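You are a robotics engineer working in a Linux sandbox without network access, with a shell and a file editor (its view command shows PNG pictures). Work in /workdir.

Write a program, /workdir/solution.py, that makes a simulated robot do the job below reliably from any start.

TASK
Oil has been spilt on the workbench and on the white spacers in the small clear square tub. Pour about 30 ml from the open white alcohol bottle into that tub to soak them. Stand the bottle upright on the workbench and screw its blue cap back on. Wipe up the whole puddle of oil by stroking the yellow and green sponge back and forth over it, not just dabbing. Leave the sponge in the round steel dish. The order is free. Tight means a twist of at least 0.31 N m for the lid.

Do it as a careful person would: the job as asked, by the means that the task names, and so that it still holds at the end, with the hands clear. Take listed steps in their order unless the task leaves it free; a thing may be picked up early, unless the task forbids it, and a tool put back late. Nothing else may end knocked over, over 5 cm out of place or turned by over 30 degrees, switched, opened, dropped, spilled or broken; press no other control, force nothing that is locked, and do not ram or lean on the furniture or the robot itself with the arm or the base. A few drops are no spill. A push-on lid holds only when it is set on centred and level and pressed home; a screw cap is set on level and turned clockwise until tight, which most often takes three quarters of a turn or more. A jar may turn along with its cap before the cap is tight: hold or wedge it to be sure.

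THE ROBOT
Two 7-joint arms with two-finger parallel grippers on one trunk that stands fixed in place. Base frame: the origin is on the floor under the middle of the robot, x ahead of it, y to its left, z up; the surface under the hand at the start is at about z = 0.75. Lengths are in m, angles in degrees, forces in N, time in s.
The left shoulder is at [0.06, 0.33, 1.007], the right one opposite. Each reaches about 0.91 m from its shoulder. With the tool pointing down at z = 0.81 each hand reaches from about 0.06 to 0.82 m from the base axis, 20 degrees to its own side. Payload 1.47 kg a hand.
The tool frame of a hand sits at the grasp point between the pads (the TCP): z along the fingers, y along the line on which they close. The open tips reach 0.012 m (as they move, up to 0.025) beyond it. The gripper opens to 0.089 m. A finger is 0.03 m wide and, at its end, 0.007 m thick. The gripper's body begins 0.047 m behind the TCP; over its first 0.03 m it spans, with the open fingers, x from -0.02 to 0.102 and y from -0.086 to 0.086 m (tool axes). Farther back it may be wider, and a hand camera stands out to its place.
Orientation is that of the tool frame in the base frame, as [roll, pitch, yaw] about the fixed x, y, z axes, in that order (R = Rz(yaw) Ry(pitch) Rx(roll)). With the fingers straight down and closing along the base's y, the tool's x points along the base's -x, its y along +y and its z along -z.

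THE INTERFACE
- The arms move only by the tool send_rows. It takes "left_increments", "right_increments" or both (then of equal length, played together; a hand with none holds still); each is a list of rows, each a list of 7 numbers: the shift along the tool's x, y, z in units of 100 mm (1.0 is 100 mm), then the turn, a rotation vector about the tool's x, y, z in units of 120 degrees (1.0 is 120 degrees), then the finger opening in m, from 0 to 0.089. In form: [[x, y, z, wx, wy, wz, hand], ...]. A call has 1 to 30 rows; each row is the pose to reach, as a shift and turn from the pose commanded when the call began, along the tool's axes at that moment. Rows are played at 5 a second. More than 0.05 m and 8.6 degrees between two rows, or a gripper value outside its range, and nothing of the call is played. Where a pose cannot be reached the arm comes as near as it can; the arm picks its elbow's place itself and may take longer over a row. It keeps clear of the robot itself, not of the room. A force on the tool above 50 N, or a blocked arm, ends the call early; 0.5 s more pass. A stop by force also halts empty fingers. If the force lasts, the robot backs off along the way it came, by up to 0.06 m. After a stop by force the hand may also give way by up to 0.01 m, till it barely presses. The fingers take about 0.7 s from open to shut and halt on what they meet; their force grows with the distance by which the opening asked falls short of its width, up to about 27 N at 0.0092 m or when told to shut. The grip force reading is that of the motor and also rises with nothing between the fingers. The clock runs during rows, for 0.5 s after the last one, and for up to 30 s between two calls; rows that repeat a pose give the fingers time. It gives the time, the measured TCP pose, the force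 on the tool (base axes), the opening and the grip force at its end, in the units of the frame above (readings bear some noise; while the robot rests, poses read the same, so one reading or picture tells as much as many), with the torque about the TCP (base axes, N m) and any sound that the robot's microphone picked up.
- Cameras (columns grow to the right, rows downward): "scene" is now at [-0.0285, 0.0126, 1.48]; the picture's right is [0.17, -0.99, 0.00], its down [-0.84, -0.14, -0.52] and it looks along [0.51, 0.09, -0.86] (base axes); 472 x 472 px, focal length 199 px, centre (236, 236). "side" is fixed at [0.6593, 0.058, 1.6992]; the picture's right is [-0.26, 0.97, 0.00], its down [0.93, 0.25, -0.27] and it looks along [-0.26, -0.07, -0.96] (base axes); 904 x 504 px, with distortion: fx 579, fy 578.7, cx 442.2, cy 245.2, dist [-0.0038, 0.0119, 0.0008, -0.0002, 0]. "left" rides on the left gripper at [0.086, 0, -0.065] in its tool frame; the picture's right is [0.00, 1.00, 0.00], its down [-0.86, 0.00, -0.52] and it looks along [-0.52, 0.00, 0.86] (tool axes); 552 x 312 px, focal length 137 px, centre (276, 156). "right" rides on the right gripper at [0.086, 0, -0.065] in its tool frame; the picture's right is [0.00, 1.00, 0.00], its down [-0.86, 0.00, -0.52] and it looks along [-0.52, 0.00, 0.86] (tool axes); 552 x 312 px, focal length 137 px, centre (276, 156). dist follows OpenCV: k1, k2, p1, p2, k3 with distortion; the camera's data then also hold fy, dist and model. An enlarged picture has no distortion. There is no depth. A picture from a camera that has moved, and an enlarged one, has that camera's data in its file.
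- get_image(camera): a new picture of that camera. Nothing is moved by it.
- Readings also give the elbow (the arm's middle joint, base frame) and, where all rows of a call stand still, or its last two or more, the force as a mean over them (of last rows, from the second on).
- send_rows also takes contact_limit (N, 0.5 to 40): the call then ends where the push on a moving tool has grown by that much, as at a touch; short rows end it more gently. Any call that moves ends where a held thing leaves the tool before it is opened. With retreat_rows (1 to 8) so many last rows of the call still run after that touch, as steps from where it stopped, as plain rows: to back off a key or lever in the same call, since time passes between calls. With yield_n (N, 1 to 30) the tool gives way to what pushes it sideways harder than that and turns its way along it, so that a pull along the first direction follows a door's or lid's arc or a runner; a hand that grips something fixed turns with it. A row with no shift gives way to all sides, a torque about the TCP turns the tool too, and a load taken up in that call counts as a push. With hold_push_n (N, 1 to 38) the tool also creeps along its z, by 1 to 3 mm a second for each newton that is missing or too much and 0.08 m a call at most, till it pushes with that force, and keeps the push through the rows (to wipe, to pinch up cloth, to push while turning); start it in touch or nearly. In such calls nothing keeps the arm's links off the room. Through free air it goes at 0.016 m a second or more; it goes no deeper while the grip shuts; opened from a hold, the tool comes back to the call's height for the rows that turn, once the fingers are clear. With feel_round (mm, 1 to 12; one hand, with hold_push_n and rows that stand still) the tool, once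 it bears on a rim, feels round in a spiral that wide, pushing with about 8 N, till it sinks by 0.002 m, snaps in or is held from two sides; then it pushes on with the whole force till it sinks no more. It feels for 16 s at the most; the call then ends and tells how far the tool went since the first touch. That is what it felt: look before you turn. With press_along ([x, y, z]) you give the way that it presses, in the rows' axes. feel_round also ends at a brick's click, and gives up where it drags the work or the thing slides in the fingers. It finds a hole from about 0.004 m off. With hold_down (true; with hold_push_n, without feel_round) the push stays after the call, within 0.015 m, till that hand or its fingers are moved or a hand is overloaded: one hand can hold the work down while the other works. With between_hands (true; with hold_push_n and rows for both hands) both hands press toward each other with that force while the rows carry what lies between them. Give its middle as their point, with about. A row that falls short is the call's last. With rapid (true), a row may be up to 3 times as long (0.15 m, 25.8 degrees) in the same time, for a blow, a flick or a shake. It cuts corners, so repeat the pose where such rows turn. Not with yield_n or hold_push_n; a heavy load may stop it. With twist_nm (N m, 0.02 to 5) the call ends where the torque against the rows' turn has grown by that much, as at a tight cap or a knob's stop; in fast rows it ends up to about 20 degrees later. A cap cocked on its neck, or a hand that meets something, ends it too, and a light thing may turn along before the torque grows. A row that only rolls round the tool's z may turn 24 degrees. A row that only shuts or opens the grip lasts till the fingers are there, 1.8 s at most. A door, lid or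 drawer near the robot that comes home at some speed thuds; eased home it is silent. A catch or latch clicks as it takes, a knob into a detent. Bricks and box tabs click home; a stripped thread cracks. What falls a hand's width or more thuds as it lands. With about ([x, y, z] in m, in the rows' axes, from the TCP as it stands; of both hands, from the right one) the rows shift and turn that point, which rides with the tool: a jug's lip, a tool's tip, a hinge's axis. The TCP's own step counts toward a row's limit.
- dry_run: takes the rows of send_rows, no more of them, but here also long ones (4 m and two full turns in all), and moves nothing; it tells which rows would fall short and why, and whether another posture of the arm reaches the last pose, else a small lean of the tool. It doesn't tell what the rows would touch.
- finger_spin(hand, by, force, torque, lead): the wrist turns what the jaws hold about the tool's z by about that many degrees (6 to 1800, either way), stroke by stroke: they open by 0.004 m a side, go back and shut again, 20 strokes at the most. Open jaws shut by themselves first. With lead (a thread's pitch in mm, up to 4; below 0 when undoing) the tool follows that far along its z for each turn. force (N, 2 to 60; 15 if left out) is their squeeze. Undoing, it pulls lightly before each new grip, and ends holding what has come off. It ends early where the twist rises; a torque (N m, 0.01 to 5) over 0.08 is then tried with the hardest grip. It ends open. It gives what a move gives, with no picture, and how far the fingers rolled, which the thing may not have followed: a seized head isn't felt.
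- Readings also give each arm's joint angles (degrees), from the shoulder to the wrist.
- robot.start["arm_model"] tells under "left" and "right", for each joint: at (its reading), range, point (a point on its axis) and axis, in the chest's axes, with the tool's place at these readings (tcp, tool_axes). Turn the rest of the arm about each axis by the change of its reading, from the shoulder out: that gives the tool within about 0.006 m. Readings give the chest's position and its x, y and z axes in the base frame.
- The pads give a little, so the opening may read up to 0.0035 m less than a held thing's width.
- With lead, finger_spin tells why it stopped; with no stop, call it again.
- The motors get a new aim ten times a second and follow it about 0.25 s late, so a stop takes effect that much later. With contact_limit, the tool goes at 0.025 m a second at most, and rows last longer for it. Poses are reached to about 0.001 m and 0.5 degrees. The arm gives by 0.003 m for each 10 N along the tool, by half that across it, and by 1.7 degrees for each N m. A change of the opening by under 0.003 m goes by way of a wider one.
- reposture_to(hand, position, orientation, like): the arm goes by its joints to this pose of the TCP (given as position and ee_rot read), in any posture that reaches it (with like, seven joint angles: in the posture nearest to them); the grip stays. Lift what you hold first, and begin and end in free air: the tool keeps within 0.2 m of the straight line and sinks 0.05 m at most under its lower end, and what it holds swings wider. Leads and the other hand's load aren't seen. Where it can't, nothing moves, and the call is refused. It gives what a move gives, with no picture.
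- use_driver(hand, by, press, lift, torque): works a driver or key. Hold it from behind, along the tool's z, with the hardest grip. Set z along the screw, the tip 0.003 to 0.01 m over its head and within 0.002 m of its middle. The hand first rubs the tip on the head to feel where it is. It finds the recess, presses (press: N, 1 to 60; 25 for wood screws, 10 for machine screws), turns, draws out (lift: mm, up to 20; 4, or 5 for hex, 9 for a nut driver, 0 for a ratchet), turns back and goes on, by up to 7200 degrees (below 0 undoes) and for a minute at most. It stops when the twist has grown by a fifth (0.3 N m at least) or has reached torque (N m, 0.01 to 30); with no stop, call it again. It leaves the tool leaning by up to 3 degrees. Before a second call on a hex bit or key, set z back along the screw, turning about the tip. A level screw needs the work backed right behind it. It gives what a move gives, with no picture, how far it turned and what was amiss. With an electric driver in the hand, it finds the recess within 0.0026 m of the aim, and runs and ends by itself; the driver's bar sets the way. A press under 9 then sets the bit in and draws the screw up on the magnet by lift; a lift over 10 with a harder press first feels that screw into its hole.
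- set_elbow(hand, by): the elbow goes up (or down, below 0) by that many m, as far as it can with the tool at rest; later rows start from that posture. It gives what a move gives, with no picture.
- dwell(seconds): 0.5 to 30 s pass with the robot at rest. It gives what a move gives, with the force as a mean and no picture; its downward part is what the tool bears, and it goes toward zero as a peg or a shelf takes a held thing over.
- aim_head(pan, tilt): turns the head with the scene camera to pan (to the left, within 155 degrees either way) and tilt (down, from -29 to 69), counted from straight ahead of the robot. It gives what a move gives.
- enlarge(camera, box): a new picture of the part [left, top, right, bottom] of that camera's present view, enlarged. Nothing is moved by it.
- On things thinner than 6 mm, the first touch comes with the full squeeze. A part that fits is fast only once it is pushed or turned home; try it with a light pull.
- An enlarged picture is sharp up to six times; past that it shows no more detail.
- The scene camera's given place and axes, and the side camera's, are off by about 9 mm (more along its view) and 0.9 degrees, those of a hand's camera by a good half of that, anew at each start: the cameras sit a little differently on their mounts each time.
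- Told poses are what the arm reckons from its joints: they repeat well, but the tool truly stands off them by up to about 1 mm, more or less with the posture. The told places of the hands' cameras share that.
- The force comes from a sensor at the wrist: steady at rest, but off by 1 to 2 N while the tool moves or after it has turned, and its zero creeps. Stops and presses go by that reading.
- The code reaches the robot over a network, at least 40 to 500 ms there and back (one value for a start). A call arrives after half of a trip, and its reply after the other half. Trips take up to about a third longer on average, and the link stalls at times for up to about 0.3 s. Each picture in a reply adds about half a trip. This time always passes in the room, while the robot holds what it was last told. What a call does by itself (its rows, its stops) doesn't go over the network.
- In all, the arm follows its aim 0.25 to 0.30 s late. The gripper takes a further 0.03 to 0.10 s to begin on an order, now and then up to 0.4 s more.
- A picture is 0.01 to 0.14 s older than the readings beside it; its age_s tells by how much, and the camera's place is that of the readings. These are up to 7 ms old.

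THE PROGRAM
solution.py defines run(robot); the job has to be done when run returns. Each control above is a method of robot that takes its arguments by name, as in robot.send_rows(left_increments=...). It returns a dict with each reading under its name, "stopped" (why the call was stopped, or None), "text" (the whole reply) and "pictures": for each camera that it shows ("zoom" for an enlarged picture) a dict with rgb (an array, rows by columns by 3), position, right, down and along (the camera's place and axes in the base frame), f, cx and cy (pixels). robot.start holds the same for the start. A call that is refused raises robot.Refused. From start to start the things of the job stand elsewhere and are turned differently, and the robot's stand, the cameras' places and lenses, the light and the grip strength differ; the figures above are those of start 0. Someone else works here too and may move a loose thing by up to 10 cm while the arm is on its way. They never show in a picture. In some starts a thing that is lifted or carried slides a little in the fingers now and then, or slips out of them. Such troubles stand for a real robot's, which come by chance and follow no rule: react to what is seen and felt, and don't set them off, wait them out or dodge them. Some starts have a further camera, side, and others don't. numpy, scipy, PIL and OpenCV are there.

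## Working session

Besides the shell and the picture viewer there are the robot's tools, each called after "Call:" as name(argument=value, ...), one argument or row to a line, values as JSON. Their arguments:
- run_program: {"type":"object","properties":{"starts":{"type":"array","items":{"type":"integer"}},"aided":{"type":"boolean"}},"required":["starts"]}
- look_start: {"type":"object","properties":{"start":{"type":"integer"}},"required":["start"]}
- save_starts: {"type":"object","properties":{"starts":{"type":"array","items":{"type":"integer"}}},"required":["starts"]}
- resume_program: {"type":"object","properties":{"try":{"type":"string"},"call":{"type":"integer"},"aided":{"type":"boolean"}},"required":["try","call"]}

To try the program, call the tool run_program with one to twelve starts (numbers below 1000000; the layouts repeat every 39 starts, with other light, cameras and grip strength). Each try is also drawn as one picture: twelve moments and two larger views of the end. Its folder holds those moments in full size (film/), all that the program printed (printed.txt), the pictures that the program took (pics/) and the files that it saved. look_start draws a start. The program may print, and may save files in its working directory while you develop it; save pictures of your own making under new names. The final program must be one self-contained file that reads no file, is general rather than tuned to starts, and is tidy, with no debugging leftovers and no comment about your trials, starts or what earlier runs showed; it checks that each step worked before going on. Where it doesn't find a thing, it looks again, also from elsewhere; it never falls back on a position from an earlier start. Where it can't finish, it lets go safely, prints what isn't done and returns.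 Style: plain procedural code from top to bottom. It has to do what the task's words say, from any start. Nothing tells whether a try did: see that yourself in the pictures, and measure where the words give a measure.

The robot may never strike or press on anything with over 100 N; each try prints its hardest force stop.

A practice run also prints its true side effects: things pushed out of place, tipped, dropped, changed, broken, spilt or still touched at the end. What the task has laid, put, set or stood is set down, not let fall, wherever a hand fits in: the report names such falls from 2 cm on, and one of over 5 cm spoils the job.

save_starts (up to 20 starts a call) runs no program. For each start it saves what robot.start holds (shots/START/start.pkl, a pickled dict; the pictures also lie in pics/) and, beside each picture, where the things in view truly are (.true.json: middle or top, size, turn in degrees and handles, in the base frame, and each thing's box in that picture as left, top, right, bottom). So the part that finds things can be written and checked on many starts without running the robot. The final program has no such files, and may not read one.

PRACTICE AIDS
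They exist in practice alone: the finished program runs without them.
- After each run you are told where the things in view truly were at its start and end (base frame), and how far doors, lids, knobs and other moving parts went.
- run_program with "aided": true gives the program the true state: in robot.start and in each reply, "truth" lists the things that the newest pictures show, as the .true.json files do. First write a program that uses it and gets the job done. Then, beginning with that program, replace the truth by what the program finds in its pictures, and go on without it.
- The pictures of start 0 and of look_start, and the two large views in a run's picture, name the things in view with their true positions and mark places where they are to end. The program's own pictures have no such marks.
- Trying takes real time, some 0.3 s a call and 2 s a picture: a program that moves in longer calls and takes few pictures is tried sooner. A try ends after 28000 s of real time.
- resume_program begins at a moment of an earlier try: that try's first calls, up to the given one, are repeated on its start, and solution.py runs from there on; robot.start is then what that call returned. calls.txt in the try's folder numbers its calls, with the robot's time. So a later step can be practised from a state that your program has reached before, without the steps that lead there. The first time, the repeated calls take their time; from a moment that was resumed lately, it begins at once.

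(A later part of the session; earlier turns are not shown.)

View /workdir/v/side0.png

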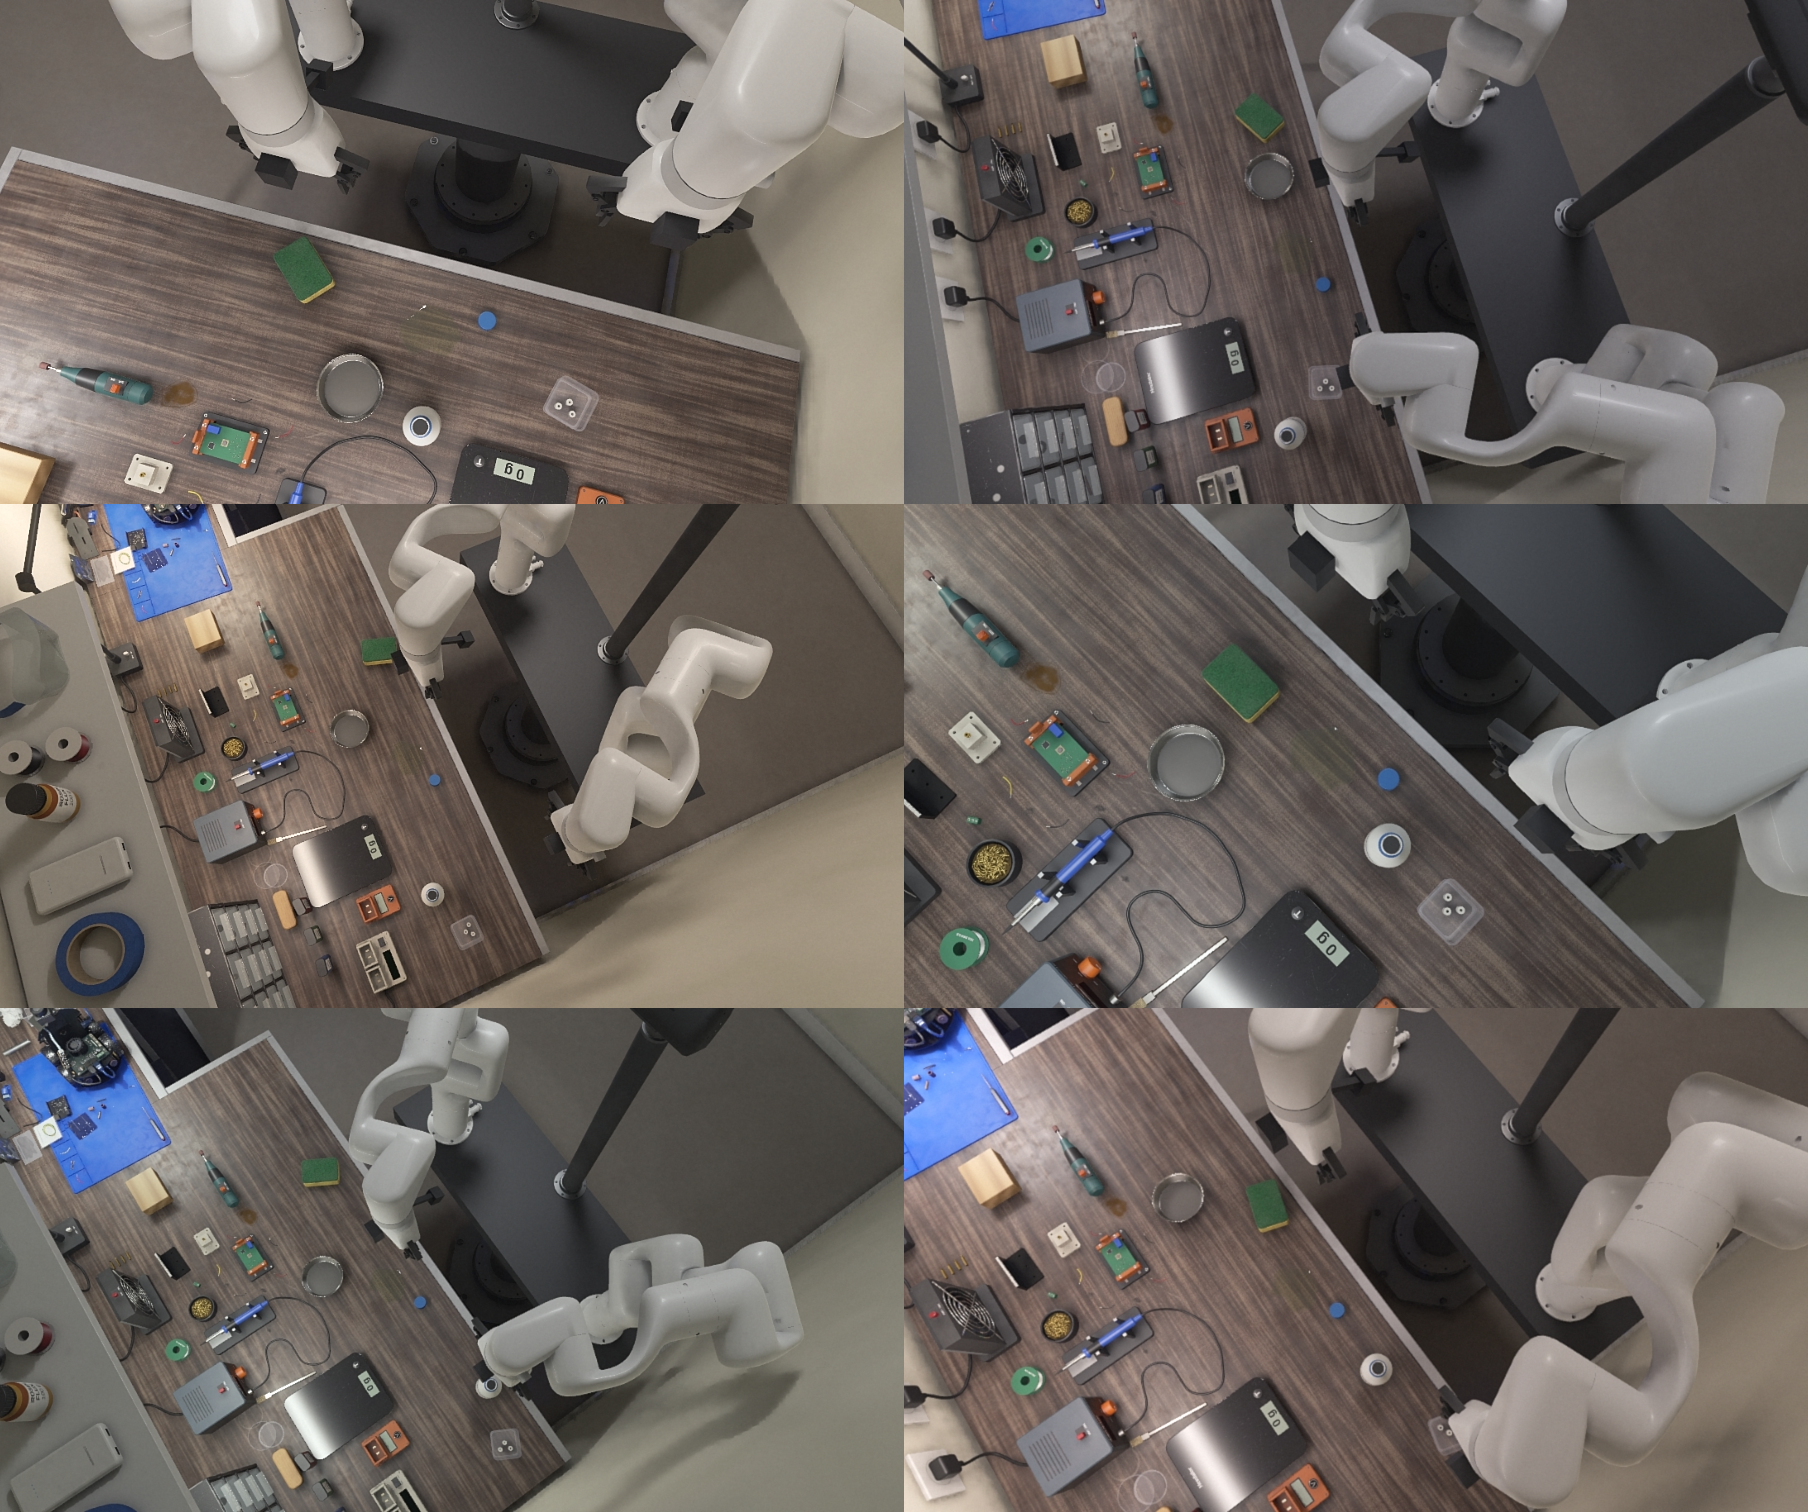

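View /workdir/v/scene.png

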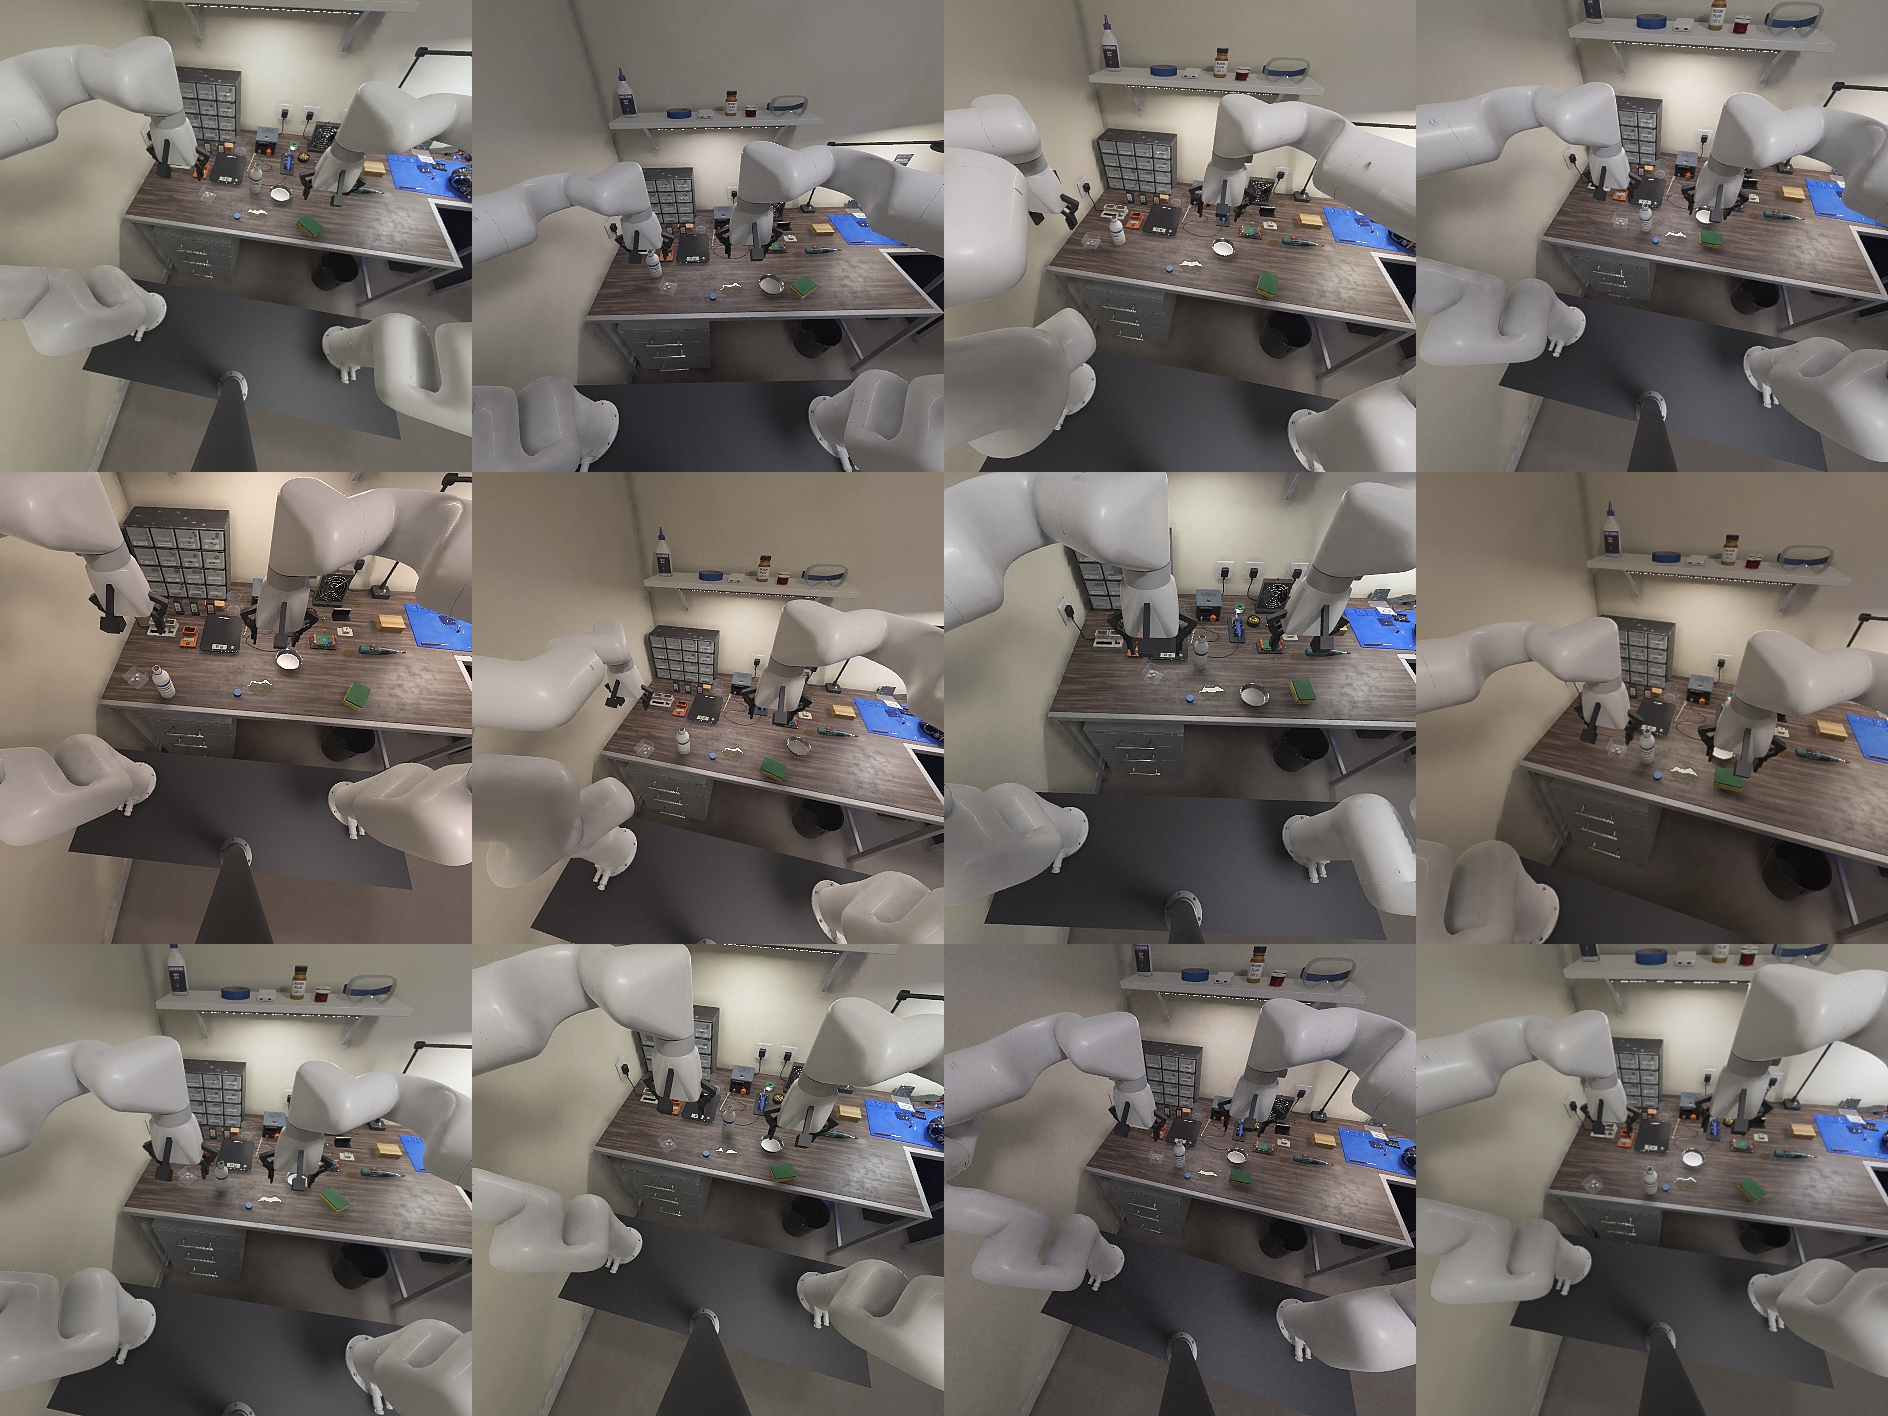

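Call:
save_starts(
  starts=[20,21,22,23,24,25,26,27,28,29,30,31,32,33,34,35,36,37,38],
)

```text
shots/20: start.pkl, pics/000_scene.true.json, pics/000_right.true.json, pics/000_left.true.json, pics/000_side.true.json
shots/21: start.pkl, pics/000_scene.true.json, pics/000_right.true.json, pics/000_left.true.json, pics/000_side.true.json
shots/22: start.pkl, pics/000_scene.true.json, pics/000_right.true.json, pics/000_left.true.json, pics/000_side.true.json
shots/23: start.pkl, pics/000_scene.true.json, pics/000_right.true.json, pics/000_left.true.json, pics/000_side.true.json
shots/24: start.pkl, pics/000_scene.true.json, pics/000_right.true.json, pics/000_left.true.json, pics/000_side.true.json
shots/25: start.pkl, pics/000_scene.true.json, pics/000_right.true.json, pics/000_left.true.json, pics/000_side.true.json
shots/26: start.pkl, pics/000_scene.true.json, pics/000_right.true.json, pics/000_left.true.json, pics/000_side.true.json
shots/27: start.pkl, pics/000_scene.true.json, pics/000_right.true.json, pics/000_left.true.json, pics/000_side.true.json
shots/28: start.pkl, pics/000_scene.true.json, pics/000_right.true.json, pics/000_left.true.json, pics/000_side.true.json
shots/29: start.pkl, pics/000_scene.true.json, pics/000_right.true.json, pics/000_left.true.json, pics/000_side.true.json
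shots/30: start.pkl, pics/000_scene.true.json, pics/000_right.true.json, pics/000_left.true.json, pics/000_side.true.json
shots/31: start.pkl, pics/000_scene.true.json, pics/000_right.true.json, pics/000_left.true.json, pics/000_side.true.json
shots/32: start.pkl, pics/000_scene.true.json, pics/000_right.true.json, pics/000_left.true.json, pics/000_side.true.json
shots/33: start.pkl, pics/000_scene.true.json, pics/000_right.true.json, pics/000_left.true.json, pics/000_side.true.json
shots/34: start.pkl, pics/000_scene.true.json, pics/000_right.true.json, pics/000_left.true.json, pics/000_side.true.json
shots/35: start.pkl, pics/000_scene.true.json, pics/000_right.true.json, pics/000_left.true.json, pics/000_side.true.json
shots/36: start.pkl, pics/000_scene.true.json, pics/000_right.true.json, pics/000_left.true.json, pics/000_side.true.json
shots/37: start.pkl, pics/000_scene.true.json, pics/000_right.true.json, pics/000_left.true.json, pics/000_side.true.json
shots/38: start.pkl, pics/000_scene.true.json, pics/000_right.true.json, pics/000_left.true.json, pics/000_side.true.json
```

```bash
cd /workdir; cat > dump.py <<'E'
import json,glob,pickle,sys,os,numpy as np
def truth(s):
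    T={}
    for f in glob.glob(f'/workdir/shots/{s%39}/pics/*.true.json'):
        for t in json.load(open(f))['things']:
            T[t['name']]=t
    return T
if __name__=='__main__':
  A={}
  for s in sorted(int(x) for x in os.listdir('shots')):
    T=truth(s)
    st=pickle.load(open(f'shots/{s}/start.pkl','rb'))
    b=np.array(T['workbench']['top'][:2])
    print(s,'side' in st['pictures'],b,T['workbench']['top'][2],*[(n[:6],T[n]['centre'][:2]) if n in T else None for n in ('alcohol bottle','small tub','lid','sponge','steel parts dish')])
    for n,t in T.items():
        if 'centre' in t: A.setdefault(n,[]).append(np.r_[np.array(t['centre'][:2])-b,t['centre'][2],t.get('size',[0,0,0])])
  for n,a in A.items(): print(n,np.round(np.min(a,0),3),np.round(np.max(a,0),3))
E
python3 dump.py
cat > solution.py <<'E'
import numpy as np, json
def run(robot):
    s=robot.start
    print(json.dumps(s.get('truth')))
    r=robot.aim_head(pan=5,tilt=50)
    print(r['text']); print(r.keys(), r['pictures'].keys())
    r=robot.get_image(camera='scene')
    print(r['text'])
    p=r['pictures']['scene']
    T={t['name']:t for t in s['truth']}
    def proj(X):
        d=np.array(X)-p['position']; z=d@p['along']
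        return p['cx']+p['f']*(d@p['right'])/z, p['cy']+p['f']*(d@p['down'])/z
    for n in ('alcohol bottle','small tub','lid','steel parts dish'):
        u,v=proj(T[n]['centre'])
        r=robot.enlarge(camera='scene',box=[int(u-39),int(v-39),int(u+39),int(v+39)])
        print(r['text']); z=r['pictures']['zoom']; print({k:(v.shape if k=='rgb' else v) for k,v in z.items()})
    r=robot.dwell(seconds=2); print(r['text'])
    r=robot.dwell(seconds=2); print(r['text'])
    r=robot.send_rows(left_increments=[[0,0,-0.1,0,0,0,0.05]]*3); print(r['text'], r['pictures'].keys())
    r=robot.dry_run(left_increments=[[0,0,-0.1,0,0.7,0,0.05],[-9,0,-0.1,0,0.7,0,0.05]]); print(r['text'], r.keys())
    r=robot.enlarge(camera='left',box=[200,100,360,220]); z=r['pictures']['zoom']; print({k:(v.shape if k=='rgb' else v) for k,v in z.items()})
    print([m for m in dir(robot) if not m.startswith('_')])
E
```

```text
0 True [ 0.82 -0.1 ] 0.75 ('alcoho', [0.694, 0.033]) ('small ', [0.604, 0.246]) ('lid', [0.51, 0.09]) ('sponge', [0.507, -0.227]) ('steel ', [0.671, -0.093])
1 True [ 0.77 -0.2 ] 0.75 ('alcoho', [0.599, 0.257]) ('small ', [0.51, 0.184]) ('lid', [0.46, -0.01]) ('sponge', [0.493, -0.405]) ('steel ', [0.507, -0.266])
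2 True [ 0.82 -0.05] 0.75 ('alcoho', [0.63, 0.404]) ('small ', [0.591, 0.52]) ('lid', [0.51, 0.14]) ('sponge', [0.504, -0.255]) ('steel ', [0.663, -0.077])
3 True [ 0.77 -0.1 ] 0.75 ('alcoho', [0.53, 0.15]) ('small ', [0.53, 0.27]) ('lid', [0.46, 0.09]) ('sponge', [0.51, -0.15]) ('steel ', [0.64, -0.12])
4 True [ 0.72 -0.15] 0.75 ('alcoho', [0.393, 0.303]) ('small ', [0.435, 0.432]) ('lid', [0.41, 0.04]) ('sponge', [0.431, -0.4]) ('steel ', [0.576, -0.152])
5 True [ 0.77 -0.1 ] 0.75 ('alcoho', [0.471, 0.227]) ('small ', [0.426, 0.398]) ('lid', [0.46, 0.09]) ('sponge', [0.448, -0.169]) ('steel ', [0.587, -0.288])
6 True [ 0.82 -0.2 ] 0.75 ('alcoho', [0.689, -0.048]) ('small ', [0.616, 0.136]) ('lid', [0.51, -0.01]) ('sponge', [0.553, -0.432]) ('steel ', [0.525, -0.245])
7 True [ 0.82 -0.05] 0.75 ('alcoho', [0.58, 0.2]) ('small ', [0.58, 0.32]) ('lid', [0.51, 0.14]) ('sponge', [0.56, -0.1]) ('steel ', [0.69, -0.07])
8 True [ 0.82 -0.15] 0.75 ('alcoho', [0.599, 0.165]) ('small ', [0.626, 0.328]) ('lid', [0.51, 0.04]) ('sponge', [0.58, -0.303]) ('steel ', [0.671, -0.162])
9 True [ 0.82 -0.05] 0.75 ('alcoho', [0.673, 0.073]) ('small ', [0.521, 0.322]) ('lid', [0.51, 0.14]) ('sponge', [0.483, -0.196]) ('steel ', [0.628, -0.138])
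10 True [ 0.82 -0.05] 0.75 ('alcoho', [0.58, 0.2]) ('small ', [0.58, 0.32]) ('lid', [0.51, 0.14]) ('sponge', [0.56, -0.1]) ('steel ', [0.69, -0.07])
11 True [ 0.72 -0.15] 0.75 ('alcoho', [0.399, 0.103]) ('small ', [0.377, 0.351]) ('lid', [0.41, 0.04]) ('sponge', [0.441, -0.317]) ('steel ', [0.582, -0.069])
12 True [ 0.82 -0.2 ] 0.75 ('alcoho', [0.494, 0.073]) ('small ', [0.612, 0.339]) ('lid', [0.51, -0.01]) ('sponge', [0.5, -0.417]) ('steel ', [0.637, -0.373])
13 True [ 0.67 -0.15] 0.75 ('alcoho', [0.495, 0.09]) ('small ', [0.455, 0.249]) ('lid', [0.36, 0.04]) ('sponge', [0.402, -0.375]) ('steel ', [0.434, -0.251])
14 True [ 0.82 -0.1 ] 0.75 ('alcoho', [0.571, 0.183]) ('small ', [0.537, 0.509]) ('lid', [0.51, 0.09]) ('sponge', [0.547, -0.306]) ('steel ', [0.685, -0.168])
15 True [ 0.72 -0.2 ] 0.75 ('alcoho', [0.526, 0.019]) ('small ', [0.398, 0.176]) ('lid', [0.41, -0.01]) ('sponge', [0.467, -0.211]) ('steel ', [0.564, -0.376])
16 True [ 0.82 -0.1 ] 0.75 ('alcoho', [0.58, 0.248]) ('small ', [0.611, 0.394]) ('lid', [0.51, 0.09]) ('sponge', [0.542, -0.271]) ('steel ', [0.665, -0.107])
17 True [ 0.72 -0.2 ] 0.75 ('alcoho', [0.48, 0.05]) ('small ', [0.48, 0.17]) ('lid', [0.41, -0.01]) ('sponge', [0.46, -0.25]) ('steel ', [0.59, -0.22])
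18 True [ 0.82 -0.2 ] 0.75 ('alcoho', [0.493, 0.112]) ('small ', [0.479, 0.225]) ('lid', [0.51, -0.01]) ('sponge', [0.56, -0.419]) ('steel ', [0.601, -0.235])
19 True [ 0.82 -0.15] 0.75 ('alcoho', [0.617, 0.131]) ('small ', [0.567, 0.351]) ('lid', [0.51, 0.04]) ('sponge', [0.476, -0.242]) ('steel ', [0.67, -0.399])
20 True [ 0.77 -0.1 ] 0.75 ('alcoho', [0.535, 0.367]) ('small ', [0.556, 0.468]) ('lid', [0.46, 0.09]) ('sponge', [0.479, -0.33]) ('steel ', [0.501, -0.191])
21 True [ 0.72 -0.15] 0.75 ('alcoho', [0.48, 0.1]) ('small ', [0.48, 0.22]) ('lid', [0.41, 0.04]) ('sponge', [0.46, -0.2]) ('steel ', [0.59, -0.17])
22 True [ 0.77 -0.15] 0.75 ('alcoho', [0.53, 0.1]) ('small ', [0.53, 0.22]) ('lid', [0.46, 0.04]) ('sponge', [0.51, -0.2]) ('steel ', [0.64, -0.17])
23 True [ 0.72 -0.15] 0.75 ('alcoho', [0.459, 0.155]) ('small ', [0.447, 0.376]) ('lid', [0.41, 0.04]) ('sponge', [0.382, -0.365]) ('steel ', [0.524, -0.224])
24 True [ 0.82 -0.2 ] 0.75 ('alcoho', [0.487, 0.266]) ('small ', [0.536, 0.396]) ('lid', [0.51, -0.01]) ('sponge', [0.499, -0.222]) ('steel ', [0.674, -0.124])
25 True [ 0.72 -0.05] 0.75 ('alcoho', [0.413, 0.341]) ('small ', [0.515, 0.372]) ('lid', [0.41, 0.14]) ('sponge', [0.38, -0.15]) ('steel ', [0.523, -0.237])
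26 True [ 0.87 -0.15] 0.75 ('alcoho', [0.536, 0.165]) ('small ', [0.666, 0.325]) ('lid', [0.56, 0.04]) ('sponge', [0.611, -0.27]) ('steel ', [0.738, -0.143])
27 True [ 0.72 -0.15] 0.75 ('alcoho', [0.447, 0.121]) ('small ', [0.535, 0.247]) ('lid', [0.41, 0.04]) ('sponge', [0.455, -0.405]) ('steel ', [0.559, -0.139])
28 True [ 0.77 -0.05] 0.75 ('alcoho', [0.626, 0.066]) ('small ', [0.608, 0.385]) ('lid', [0.46, 0.14]) ('sponge', [0.479, -0.164]) ('steel ', [0.64, -0.07])
29 True [ 0.72 -0.2 ] 0.75 ('alcoho', [0.537, 0.129]) ('small ', [0.517, 0.308]) ('lid', [0.41, -0.01]) ('sponge', [0.443, -0.24]) ('steel ', [0.5, -0.379])
30 True [ 0.72 -0.1 ] 0.75 ('alcoho', [0.48, 0.15]) ('small ', [0.48, 0.27]) ('lid', [0.41, 0.09]) ('sponge', [0.46, -0.15]) ('steel ', [0.59, -0.12])
31 True [ 0.72 -0.2 ] 0.75 ('alcoho', [0.48, 0.05]) ('small ', [0.48, 0.17]) ('lid', [0.41, -0.01]) ('sponge', [0.46, -0.25]) ('steel ', [0.59, -0.22])
32 True [ 0.67 -0.2 ] 0.75 ('alcoho', [0.503, -0.081]) ('small ', [0.444, 0.318]) ('lid', [0.36, -0.01]) ('sponge', [0.379, -0.467]) ('steel ', [0.54, -0.271])
33 True [ 0.82 -0.2 ] 0.75 ('alcoho', [0.477, 0.264]) ('small ', [0.625, 0.391]) ('lid', [0.51, -0.01]) ('sponge', [0.497, -0.408]) ('steel ', [0.641, -0.349])
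34 True [ 0.77 -0.1 ] 0.75 ('alcoho', [0.489, 0.332]) ('small ', [0.444, 0.431]) ('lid', [0.46, 0.09]) ('sponge', [0.482, -0.293]) ('steel ', [0.616, 0.022])
35 True [ 0.67 -0.1 ] 0.75 ('alcoho', [0.464, 0.188]) ('small ', [0.44, 0.357]) ('lid', [0.36, 0.09]) ('sponge', [0.362, -0.25]) ('steel ', [0.492, -0.267])
36 True [ 0.72 -0.2 ] 0.75 ('alcoho', [0.48, 0.05]) ('small ', [0.48, 0.17]) ('lid', [0.41, -0.01]) ('sponge', [0.46, -0.25]) ('steel ', [0.59, -0.22])
37 True [ 0.87 -0.15] 0.75 ('alcoho', [0.63, 0.1]) ('small ', [0.63, 0.22]) ('lid', [0.56, 0.04]) ('sponge', [0.61, -0.2]) ('steel ', [0.74, -0.17])
38 True [ 0.82 -0.1 ] 0.75 ('alcoho', [0.591, 0.189]) ('small ', [0.629, 0.506]) ('lid', [0.51, 0.09]) ('sponge', [0.541, -0.372]) ('steel ', [0.558, -0.177])
alcohol bottle [-0.343  0.116  0.824  0.054  0.054  0.148] [-0.126  0.467  0.824  0.054  0.054  0.148]
small tub [-0.344  0.336  0.771  0.062  0.062  0.042] [-0.162  0.609  0.771  0.062  0.062  0.042]
sponge [-0.344 -0.272  0.766  0.     0.     0.   ] [-0.24  -0.011  0.766  0.     0.     0.   ]
steel parts dish [-0.295 -0.249  0.765  0.105  0.102  0.029] [-0.13   0.122  0.765  0.105  0.102  0.029]
lid [-0.31   0.19   0.758  0.03   0.03   0.016] [-0.31   0.19   0.758  0.03   0.03   0.016]
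nylon spacer [-0.343  0.342  0.76   0.01   0.01   0.012] [-0.145  0.6    0.76   0.01   0.01   0.012]
wire offcut [-0.085 -0.16   0.751  0.032  0.01   0.002] [-0.056 -0.076  0.751  0.032  0.01   0.002]
checker button [-0.088  0.422  0.768  0.     0.     0.   ] [-0.088  0.422  0.768  0.     0.     0.   ]
bench scale tare button [-0.096  0.23   0.769  0.     0.     0.   ] [-0.096  0.23   0.769  0.     0.     0.   ]
pack checker [-0.054  0.422  0.769  0.068  0.096  0.038] [-0.054  0.422  0.769  0.068  0.096  0.038]
charger switch [-0.028  0.513  0.772  0.     0.     0.   ] [-0.028  0.513  0.772  0.     0.     0.   ]
iron cord [-0.003  0.09   0.757  0.     0.     0.   ] [-0.003  0.09   0.757  0.     0.     0.   ]
pack charger [-0.009  0.55   0.769  0.124  0.086  0.038] [-0.009  0.55   0.769  0.124  0.086  0.038]
bench scale [-0.01   0.285  0.759  0.17   0.22   0.018] [-0.01   0.285  0.759  0.17   0.22   0.018]
green motor driver board [-0.02  -0.155  0.775  0.07   0.046  0.01 ] [-0.02  -0.155  0.775  0.07   0.046  0.01 ]
board holder [-0.02  -0.155  0.763  0.11   0.07   0.027] [-0.02  -0.155  0.763  0.11   0.07   0.027]
sprung jaw of the board holder [-0.02  -0.193  0.769  0.     0.     0.   ] [-0.02  -0.193  0.769  0.     0.     0.   ]
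soldering iron [ 0.101 -0.02   0.792  0.016  0.174  0.016] [ 0.101 -0.02   0.792  0.016  0.174  0.016]
iron stand [ 0.09  -0.02   0.779  0.072  0.17   0.058] [ 0.09  -0.02   0.779  0.072  0.17   0.058]
pack charger plug [0.04  0.708 0.87  0.036 0.04  0.043] [0.04  0.708 0.87  0.036 0.04  0.043]
```

Call:
run_program(
  starts=[3],
  aided=true,
)

```text
start 3: the program ran to its end; ended at 9 s after 11 calls; force stops 0; side effects: none; picture: runs/003_start3/film.png
truly, at the start (base frame, m): alcohol bottle middle [0.53, 0.15, 0.824], turned -90.0 degrees; small tub middle [0.53, 0.27, 0.771], turned -90.0 degrees; workbench top [0.77, -0.1, 0.75], turned -90.0 degrees; sponge middle [0.51, -0.15, 0.766]; steel parts dish middle [0.64, -0.12, 0.765], turned -90.0 degrees; nylon spacer middle [0.518, 0.258, 0.76], turned -90.0 degrees; nylon spacer middle [0.518, 0.282, 0.76], turned -90.0 degrees; lid middle [0.46, 0.09, 0.758], turned -90.0 degrees; nylon spacer middle [0.532, 0.27, 0.76], turned -90.0 degrees; bench scale tare button middle [0.674, 0.13, 0.769], slid to -0.0 (shut 0.0, open 0.002); pack checker middle [0.716, 0.322, 0.769], turned -90.0 degrees
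truly, at the end (base frame, m): alcohol bottle middle [0.53, 0.15, 0.824], turned -90.0 degrees; small tub middle [0.53, 0.27, 0.771], turned -90.0 degrees; workbench top [0.77, -0.1, 0.75], turned -90.0 degrees; sponge middle [0.51, -0.15, 0.766]; steel parts dish middle [0.64, -0.12, 0.765], turned -90.0 degrees; nylon spacer middle [0.518, 0.258, 0.76], turned -90.0 degrees; nylon spacer middle [0.518, 0.282, 0.76], turned -90.0 degrees; lid middle [0.46, 0.09, 0.758], turned -90.0 degrees; nylon spacer middle [0.532, 0.27, 0.76], turned -90.0 degrees; bench scale tare button middle [0.674, 0.13, 0.769], slid to -0.0 (shut 0.0, open 0.002); pack checker middle [0.716, 0.322, 0.769], turned -90.0 degrees
truly, parts that move: bench scale tare button slides from 0 (shut) to 2 (open) mm: -0 at the start, -0 to -0 on the way, -0 at the end; checker button slides from 0 (shut) to 2 (open) mm: -0 at the start, -0 to -0 on the way, -0 at the end
rque: [0.03, 0.0, 0.0]
right_width: 0.0887
right_grasp_force: 0.0
right_joint angles: [37.7, -12.1, 0.9, 113.0, 0.2, 79.0, -141.4]
right_elbow: [0.0522, -0.3349, 1.305]
chest position: [-0.0001, -0.0001, 1.007]
chest axes: [[1.0, 0.0, 0.0], [0.0, 1.0, 0.0], [0.0, 0.0, 1.0]]
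head pan, tilt: [5.0, 50.1]
t: 7.3
left_position: [0.4099, 0.2146, 1.0585]
left_ee_rot: [-179.9, -0.1, 179.9]
left_contact_force: [0.1, -0.2, -0.1]
left_mean force: [-0.02, -0.06, -0.01]
left_ft_torque: [0.02, 0.01, 0.01]
left_width: 0.0887
left_grasp_force: 0.2
left_joint angles: [69.5, -30.1, -40.0, 122.4, -18.8, 81.9, -143.8]
left_elbow: [0.0521, 0.4471, 1.281]
right_position: [0.3854, -0.0688, 1.0686]
right_ee_rot: [180.0, 0.0, 180.0]
right_contact_force: [0.1, -0.1, 0.2]
right_mean force: [-0.08, -0.01, 0.14]
right_ft_torque: [0.02, 0.01, 0.0]
right_width: 0.0887
right_grasp_force: 0.1
right_joint angles: [37.7, -12.1, 0.9, 113.0, 0.2, 79.0, -141.4]
right_elbow: [0.0522, -0.3349, 1.305]
chest position: [-0.0001, -0.0001, 1.007]
chest axes: [[1.0, 0.0, 0.0], [0.0, 1.0, 0.0], [0.0, 0.0, 1.0]]
head pan, tilt: [5.0, 50.1]
t: 8.6
left_position: [0.4096, 0.2148, 1.0684]
left_ee_rot: [-179.8, -0.1, 179.9]
left_contact_force: [0.0, -0.1, 0.0]
left_mean force: [-0.16, 0.04, 0.16]
left_ft_torque: [0.03, 0.0, 0.01]
left_width: 0.05
left_grasp_force: 0.1
left_joint angles: [69.5, -29.9, -39.6, 120.8, -18.5, 83.5, -144.0]
left_elbow: [0.0521, 0.446, 1.2812]
right_position: [0.3854, -0.0688, 1.0686]
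right_ee_rot: [180.0, 0.0, 180.0]
right_contact_force: [-0.2, 0.0, 0.2]
right_mean force: [-0.07, 0.03, 0.12]
right_ft_torque: [0.0, -0.02, 0.0]
right_width: 0.0887
right_grasp_force: 0.1
right_joint angles: [37.7, -12.1, 0.9, 113.0, 0.2, 79.0, -141.4]
right_elbow: [0.0522, -0.3349, 1.305]
left joints allow a turn about the tool's z of: [80.0, -340.0]
chest position: [-0.0001, -0.0001, 1.007]
chest axes: [[1.0, 0.0, 0.0], [0.0, 1.0, 0.0], [0.0, 0.0, 1.0]]
head pan, tilt: [5.0, 50.1] dict_keys([])
left hand would fall short: row 2 (row 2: the arm is stretched; short by 0.855 m and 0.0 degrees; no clear posture reaches the last pose from here) dict_keys(['stopped', 'text', 'left hand would fall short', 'truth', 'pictures'])
{'position': array([0.3233, 0.2151, 1.1331]), 'right': array([ 0.0011,  1.    , -0.0023]), 'down': array([8.569e-01, 3.000e-04, 5.156e-01]), 'along': array([ 0.5156, -0.0025, -0.8569]), 'f': 355.4, 'cx': 265.6, 'cy': 145.6, 'age_s': 0.089, 'rgb': (312, 552, 3)}
['Refused', 'start']
```

```bash
cd /workdir; ls -R runs/003_start3; head -c 3500 runs/003_start3/printed.txt; grep -n "'f'" runs/003_start3/printed.txt; cat runs/003_start3/calls.txt; cat > mont.py <<'E'
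import sys
from PIL import Image, ImageDraw
def mont(files,out,cols=3,scale=1.0):
    ims=[Image.open(f).convert('RGB') if isinstance(f,str) else Image.fromarray(f) for f in files]
    ims=[i.resize((int(i.width*scale),int(i.height*scale)),Image.LANCZOS) for i in ims]
    w=max(i.width for i in ims);h=max(i.height for i in ims)
    W=Image.new('RGB',(w*min(cols,len(ims)),h*((len(ims)+cols-1)//cols)))
    for k,i in enumerate(ims):
        W.paste(i,(k%cols*w,k//cols*h))
        if isinstance(files[k],str): ImageDraw.Draw(W).text((k%cols*w+2,k//cols*h+2),files[k].split('/')[-1],fill=(255,255,0))
    W.save(out)
if __name__=='__main__':
    mont(sys.argv[3:],'/workdir/v/m.png',int(sys.argv[1]),float(sys.argv[2]))
E
python3 mont.py 2 1.3 runs/003_start3/pics/*zoom.png
```

```text
runs/003_start3:
calls.txt
film
film.png
pics
printed.txt
solution.py

runs/003_start3/film:
00_0s.png
01_0s.png
02_1s.png
03_1s.png
04_1s.png
05_1s.png
06_7s.png
07_7s.png
08_7s.png
09_7s.png
10_9s.png
11_9s.png

runs/003_start3/pics:
000_left.json
000_left.png
000_right.json
000_right.png
000_scene.json
000_scene.png
000_side.json
000_side.png
002_scene.json
002_scene.png
003_zoom.json
003_zoom.png
004_zoom.json
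004_zoom.png
005_zoom.json
005_zoom.png
006_zoom.json
006_zoom.png
012_zoom.json
012_zoom.png
[{"name": "alcohol bottle", "centre": [0.53, 0.15, 0.824], "size": [0.054, 0.054, 0.148], "yaw": -90.0, "tilt": 0, "foot_top_z": [0.75, 0.898]}, {"name": "small tub", "centre": [0.53, 0.27, 0.771], "size": [0.062, 0.062, 0.042], "yaw": -90.0, "tilt": 0, "foot_top_z": [0.75, 0.792]}, {"name": "workbench", "top": [0.77, -0.1, 0.75], "size": [1.36, 0.72], "yaw": -90.0}, {"name": "sponge", "centre": [0.51, -0.15, 0.766], "corners": [[0.54, -0.195, 0.753], [0.54, -0.105, 0.753], [0.48, -0.105, 0.753], [0.48, -0.195, 0.779]], "top_z": 0.782}, {"name": "steel parts dish", "centre": [0.64, -0.12, 0.765], "size": [0.105, 0.102, 0.029], "yaw": -90.0, "tilt": 0, "foot_top_z": [0.75, 0.779]}, {"name": "nylon spacer", "centre": [0.518, 0.258, 0.76], "size": [0.01, 0.01, 0.012], "yaw": -90.0, "tilt": 0, "foot_top_z": [0.754, 0.766]}, {"name": "nylon spacer", "centre": [0.518, 0.282, 0.76], "size": [0.01, 0.01, 0.012], "yaw": -90.0, "tilt": 0, "foot_top_z": [0.754, 0.766]}, {"name": "lid", "centre": [0.46, 0.09, 0.758], "size": [0.03, 0.03, 0.016], "yaw": -90.0, "tilt": 0, "foot_top_z": [0.75, 0.766]}, {"name": "nylon spacer", "centre": [0.532, 0.27, 0.76], "size": [0.01, 0.01, 0.012], "yaw": -90.0, "tilt": 0, "foot_top_z": [0.754, 0.766]}, {"name": "bench scale tare button", "centre": [0.674, 0.13, 0.769], "handles": [[0.674, 0.13, 0.771]], "moves": "slides", "axis": [0.0, 0.0, -1.0], "now": -0.0, "shut_open": [0.0, 0.002]}, {"name": "pack checker", "centre": [0.716, 0.322, 0.769], "size": [0.068, 0.096, 0.038], "yaw": -90.0, "tilt": 0, "foot_top_z": [0.75, 0.788]}]
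t: 1.2
left_position: [0.4099, 0.2146, 1.0586]
left_ee_rot: [-179.9, -0.1, 179.9]
left_contact_force: [0.1, -0.1, -0.1]
left_ft_torque: [0.02, 0.02, 0.0]
left_width: 0.0887
left_grasp_force: 0.0
left_joint angles: [69.5, -30.1, -40.0, 122.4, -18.8, 81.9, -143.8]
left_elbow: [0.0521, 0.4471, 1.281]
right_position: [0.3854, -0.0688, 1.0686]
right_ee_rot: [180.0, 0.0, 180.0]
right_contact_force: [-0.1, 0.1, 0.0]
right_ft_torque: [-0.01, -0.01, 0.0]
right_width: 0.0887
right_grasp_force: 0.1
right_joint angles: [37.7, -12.0, 0.9, 113.0, 0.2, 79.0, -141.4]
right_elbow: [0.0522, -0.3349, 1.305]
chest position: [-0.0001, -0.0001, 1.007]
chest axes: [[1.0, 0.0, 0.0], [0.0, 1.0, 0.0], [0.0, 0.0, 1.0]]
head pan, tilt: [5.0, 50.1]
dict_keys(['stopped', 'text', 't', 'left_position', 'left_ee_rot', 'left_contact_force', 'left_ft_torque', 'left_width', 'left_grasp_force', 'left_joint angles', 'left_elbow', 'right_position', 'right_ee_rot', 'right_contact_force', 'right_ft_torque', 'right_width', 'right_grasp_force', 'right_joint angles', 'right_elbow', 'chest position', 'chest axes', 'head pan, tilt', 'truth', 'pictures']) dict_keys([])
taken
6.05 times; it has an f, cx and cy of its own
{'position': array([-0.0172,  0.0074,  1.4923]), 'right': array([ 0.0872, -0.9962,  0.    ]), 'down': array([-0.7637, -0.0669, -0.6421]), 'along': array([ 0.6397,  0.056 , -0.7666]), 'f': 1194.0, 'cx': 369.1, 'cy': 236.0, 'age_s': 0.102, 'rgb': (472, 472, 3)}
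6.05 times; it has an f, cx and cy of its own
{'position': array([-0.0172,  0.0074,  1.4923]), 'right': array([ 0.0872, -0.9962,  0.    ]), 'down': array([-0.7637, -0.0669, -0.6421]), 'along': array([ 0.6397,  0.056 , -0.7666]), 'f': 1194.0, 'cx': 514.4, 'cy': 205.7, 'age_s': 0.093, 'rgb': (472, 472, 3)}
6.05 times; it has an f, cx and cy of its own
{'position': array([-0.0172,  0.0074,  1.4923]), 'right': array([ 0.0872, -0.9962,  0.    ]), 'down': array([-0.763725:{'position': array([-0.0172,  0.0074,  1.4923]), 'right': array([ 0.0872, -0.9962,  0.    ]), 'down': array([-0.7637, -0.0669, -0.6421]), 'along': array([ 0.6397,  0.056 , -0.7666]), 'f': 1194.0, 'cx': 369.1, 'cy': 236.0, 'age_s': 0.102, 'rgb': (472, 472, 3)}
27:{'position': array([-0.0172,  0.0074,  1.4923]), 'right': array([ 0.0872, -0.9962,  0.    ]), 'down': array([-0.7637, -0.0669, -0.6421]), 'along': array([ 0.6397,  0.056 , -0.7666]), 'f': 1194.0, 'cx': 514.4, 'cy': 205.7, 'age_s': 0.093, 'rgb': (472, 472, 3)}
29:{'position': array([-0.0172,  0.0074,  1.4923]), 'right': array([ 0.0872, -0.9962,  0.    ]), 'down': array([-0.7637, -0.0669, -0.6421]), 'along': array([ 0.6397,  0.056 , -0.7666]), 'f': 1194.0, 'cx': 296.5, 'cy': 102.9, 'age_s': 0.117, 'rgb': (472, 472, 3)}
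31:{'position': array([-0.0172,  0.0074,  1.4923]), 'right': array([ 0.0872, -0.9962,  0.    ]), 'down': array([-0.7637, -0.0669, -0.6421]), 'along': array([ 0.6397,  0.056 , -0.7666]), 'f': 1194.0, 'cx': 12.1, 'cy': 272.3, 'age_s': 0.098, 'rgb': (472, 472, 3)}
100:{'position': array([0.3233, 0.2151, 1.1331]), 'right': array([ 0.0011,  1.    , -0.0023]), 'down': array([8.569e-01, 3.000e-04, 5.156e-01]), 'along': array([ 0.5156, -0.0025, -0.8569]), 'f': 355.4, 'cx': 265.6, 'cy': 145.6, 'age_s': 0.089, 'rgb': (312, 552, 3)}
1 1.2 s aim_head
2 1.3 s get_image
3 1.5 s enlarge
4 1.7 s enlarge
5 1.9 s enlarge
6 2.0 s enlarge
7 4.7 s dwell
8 7.3 s dwell
9 8.6 s send_rows
10 8.7 s dry_run
11 8.8 s enlarge
```

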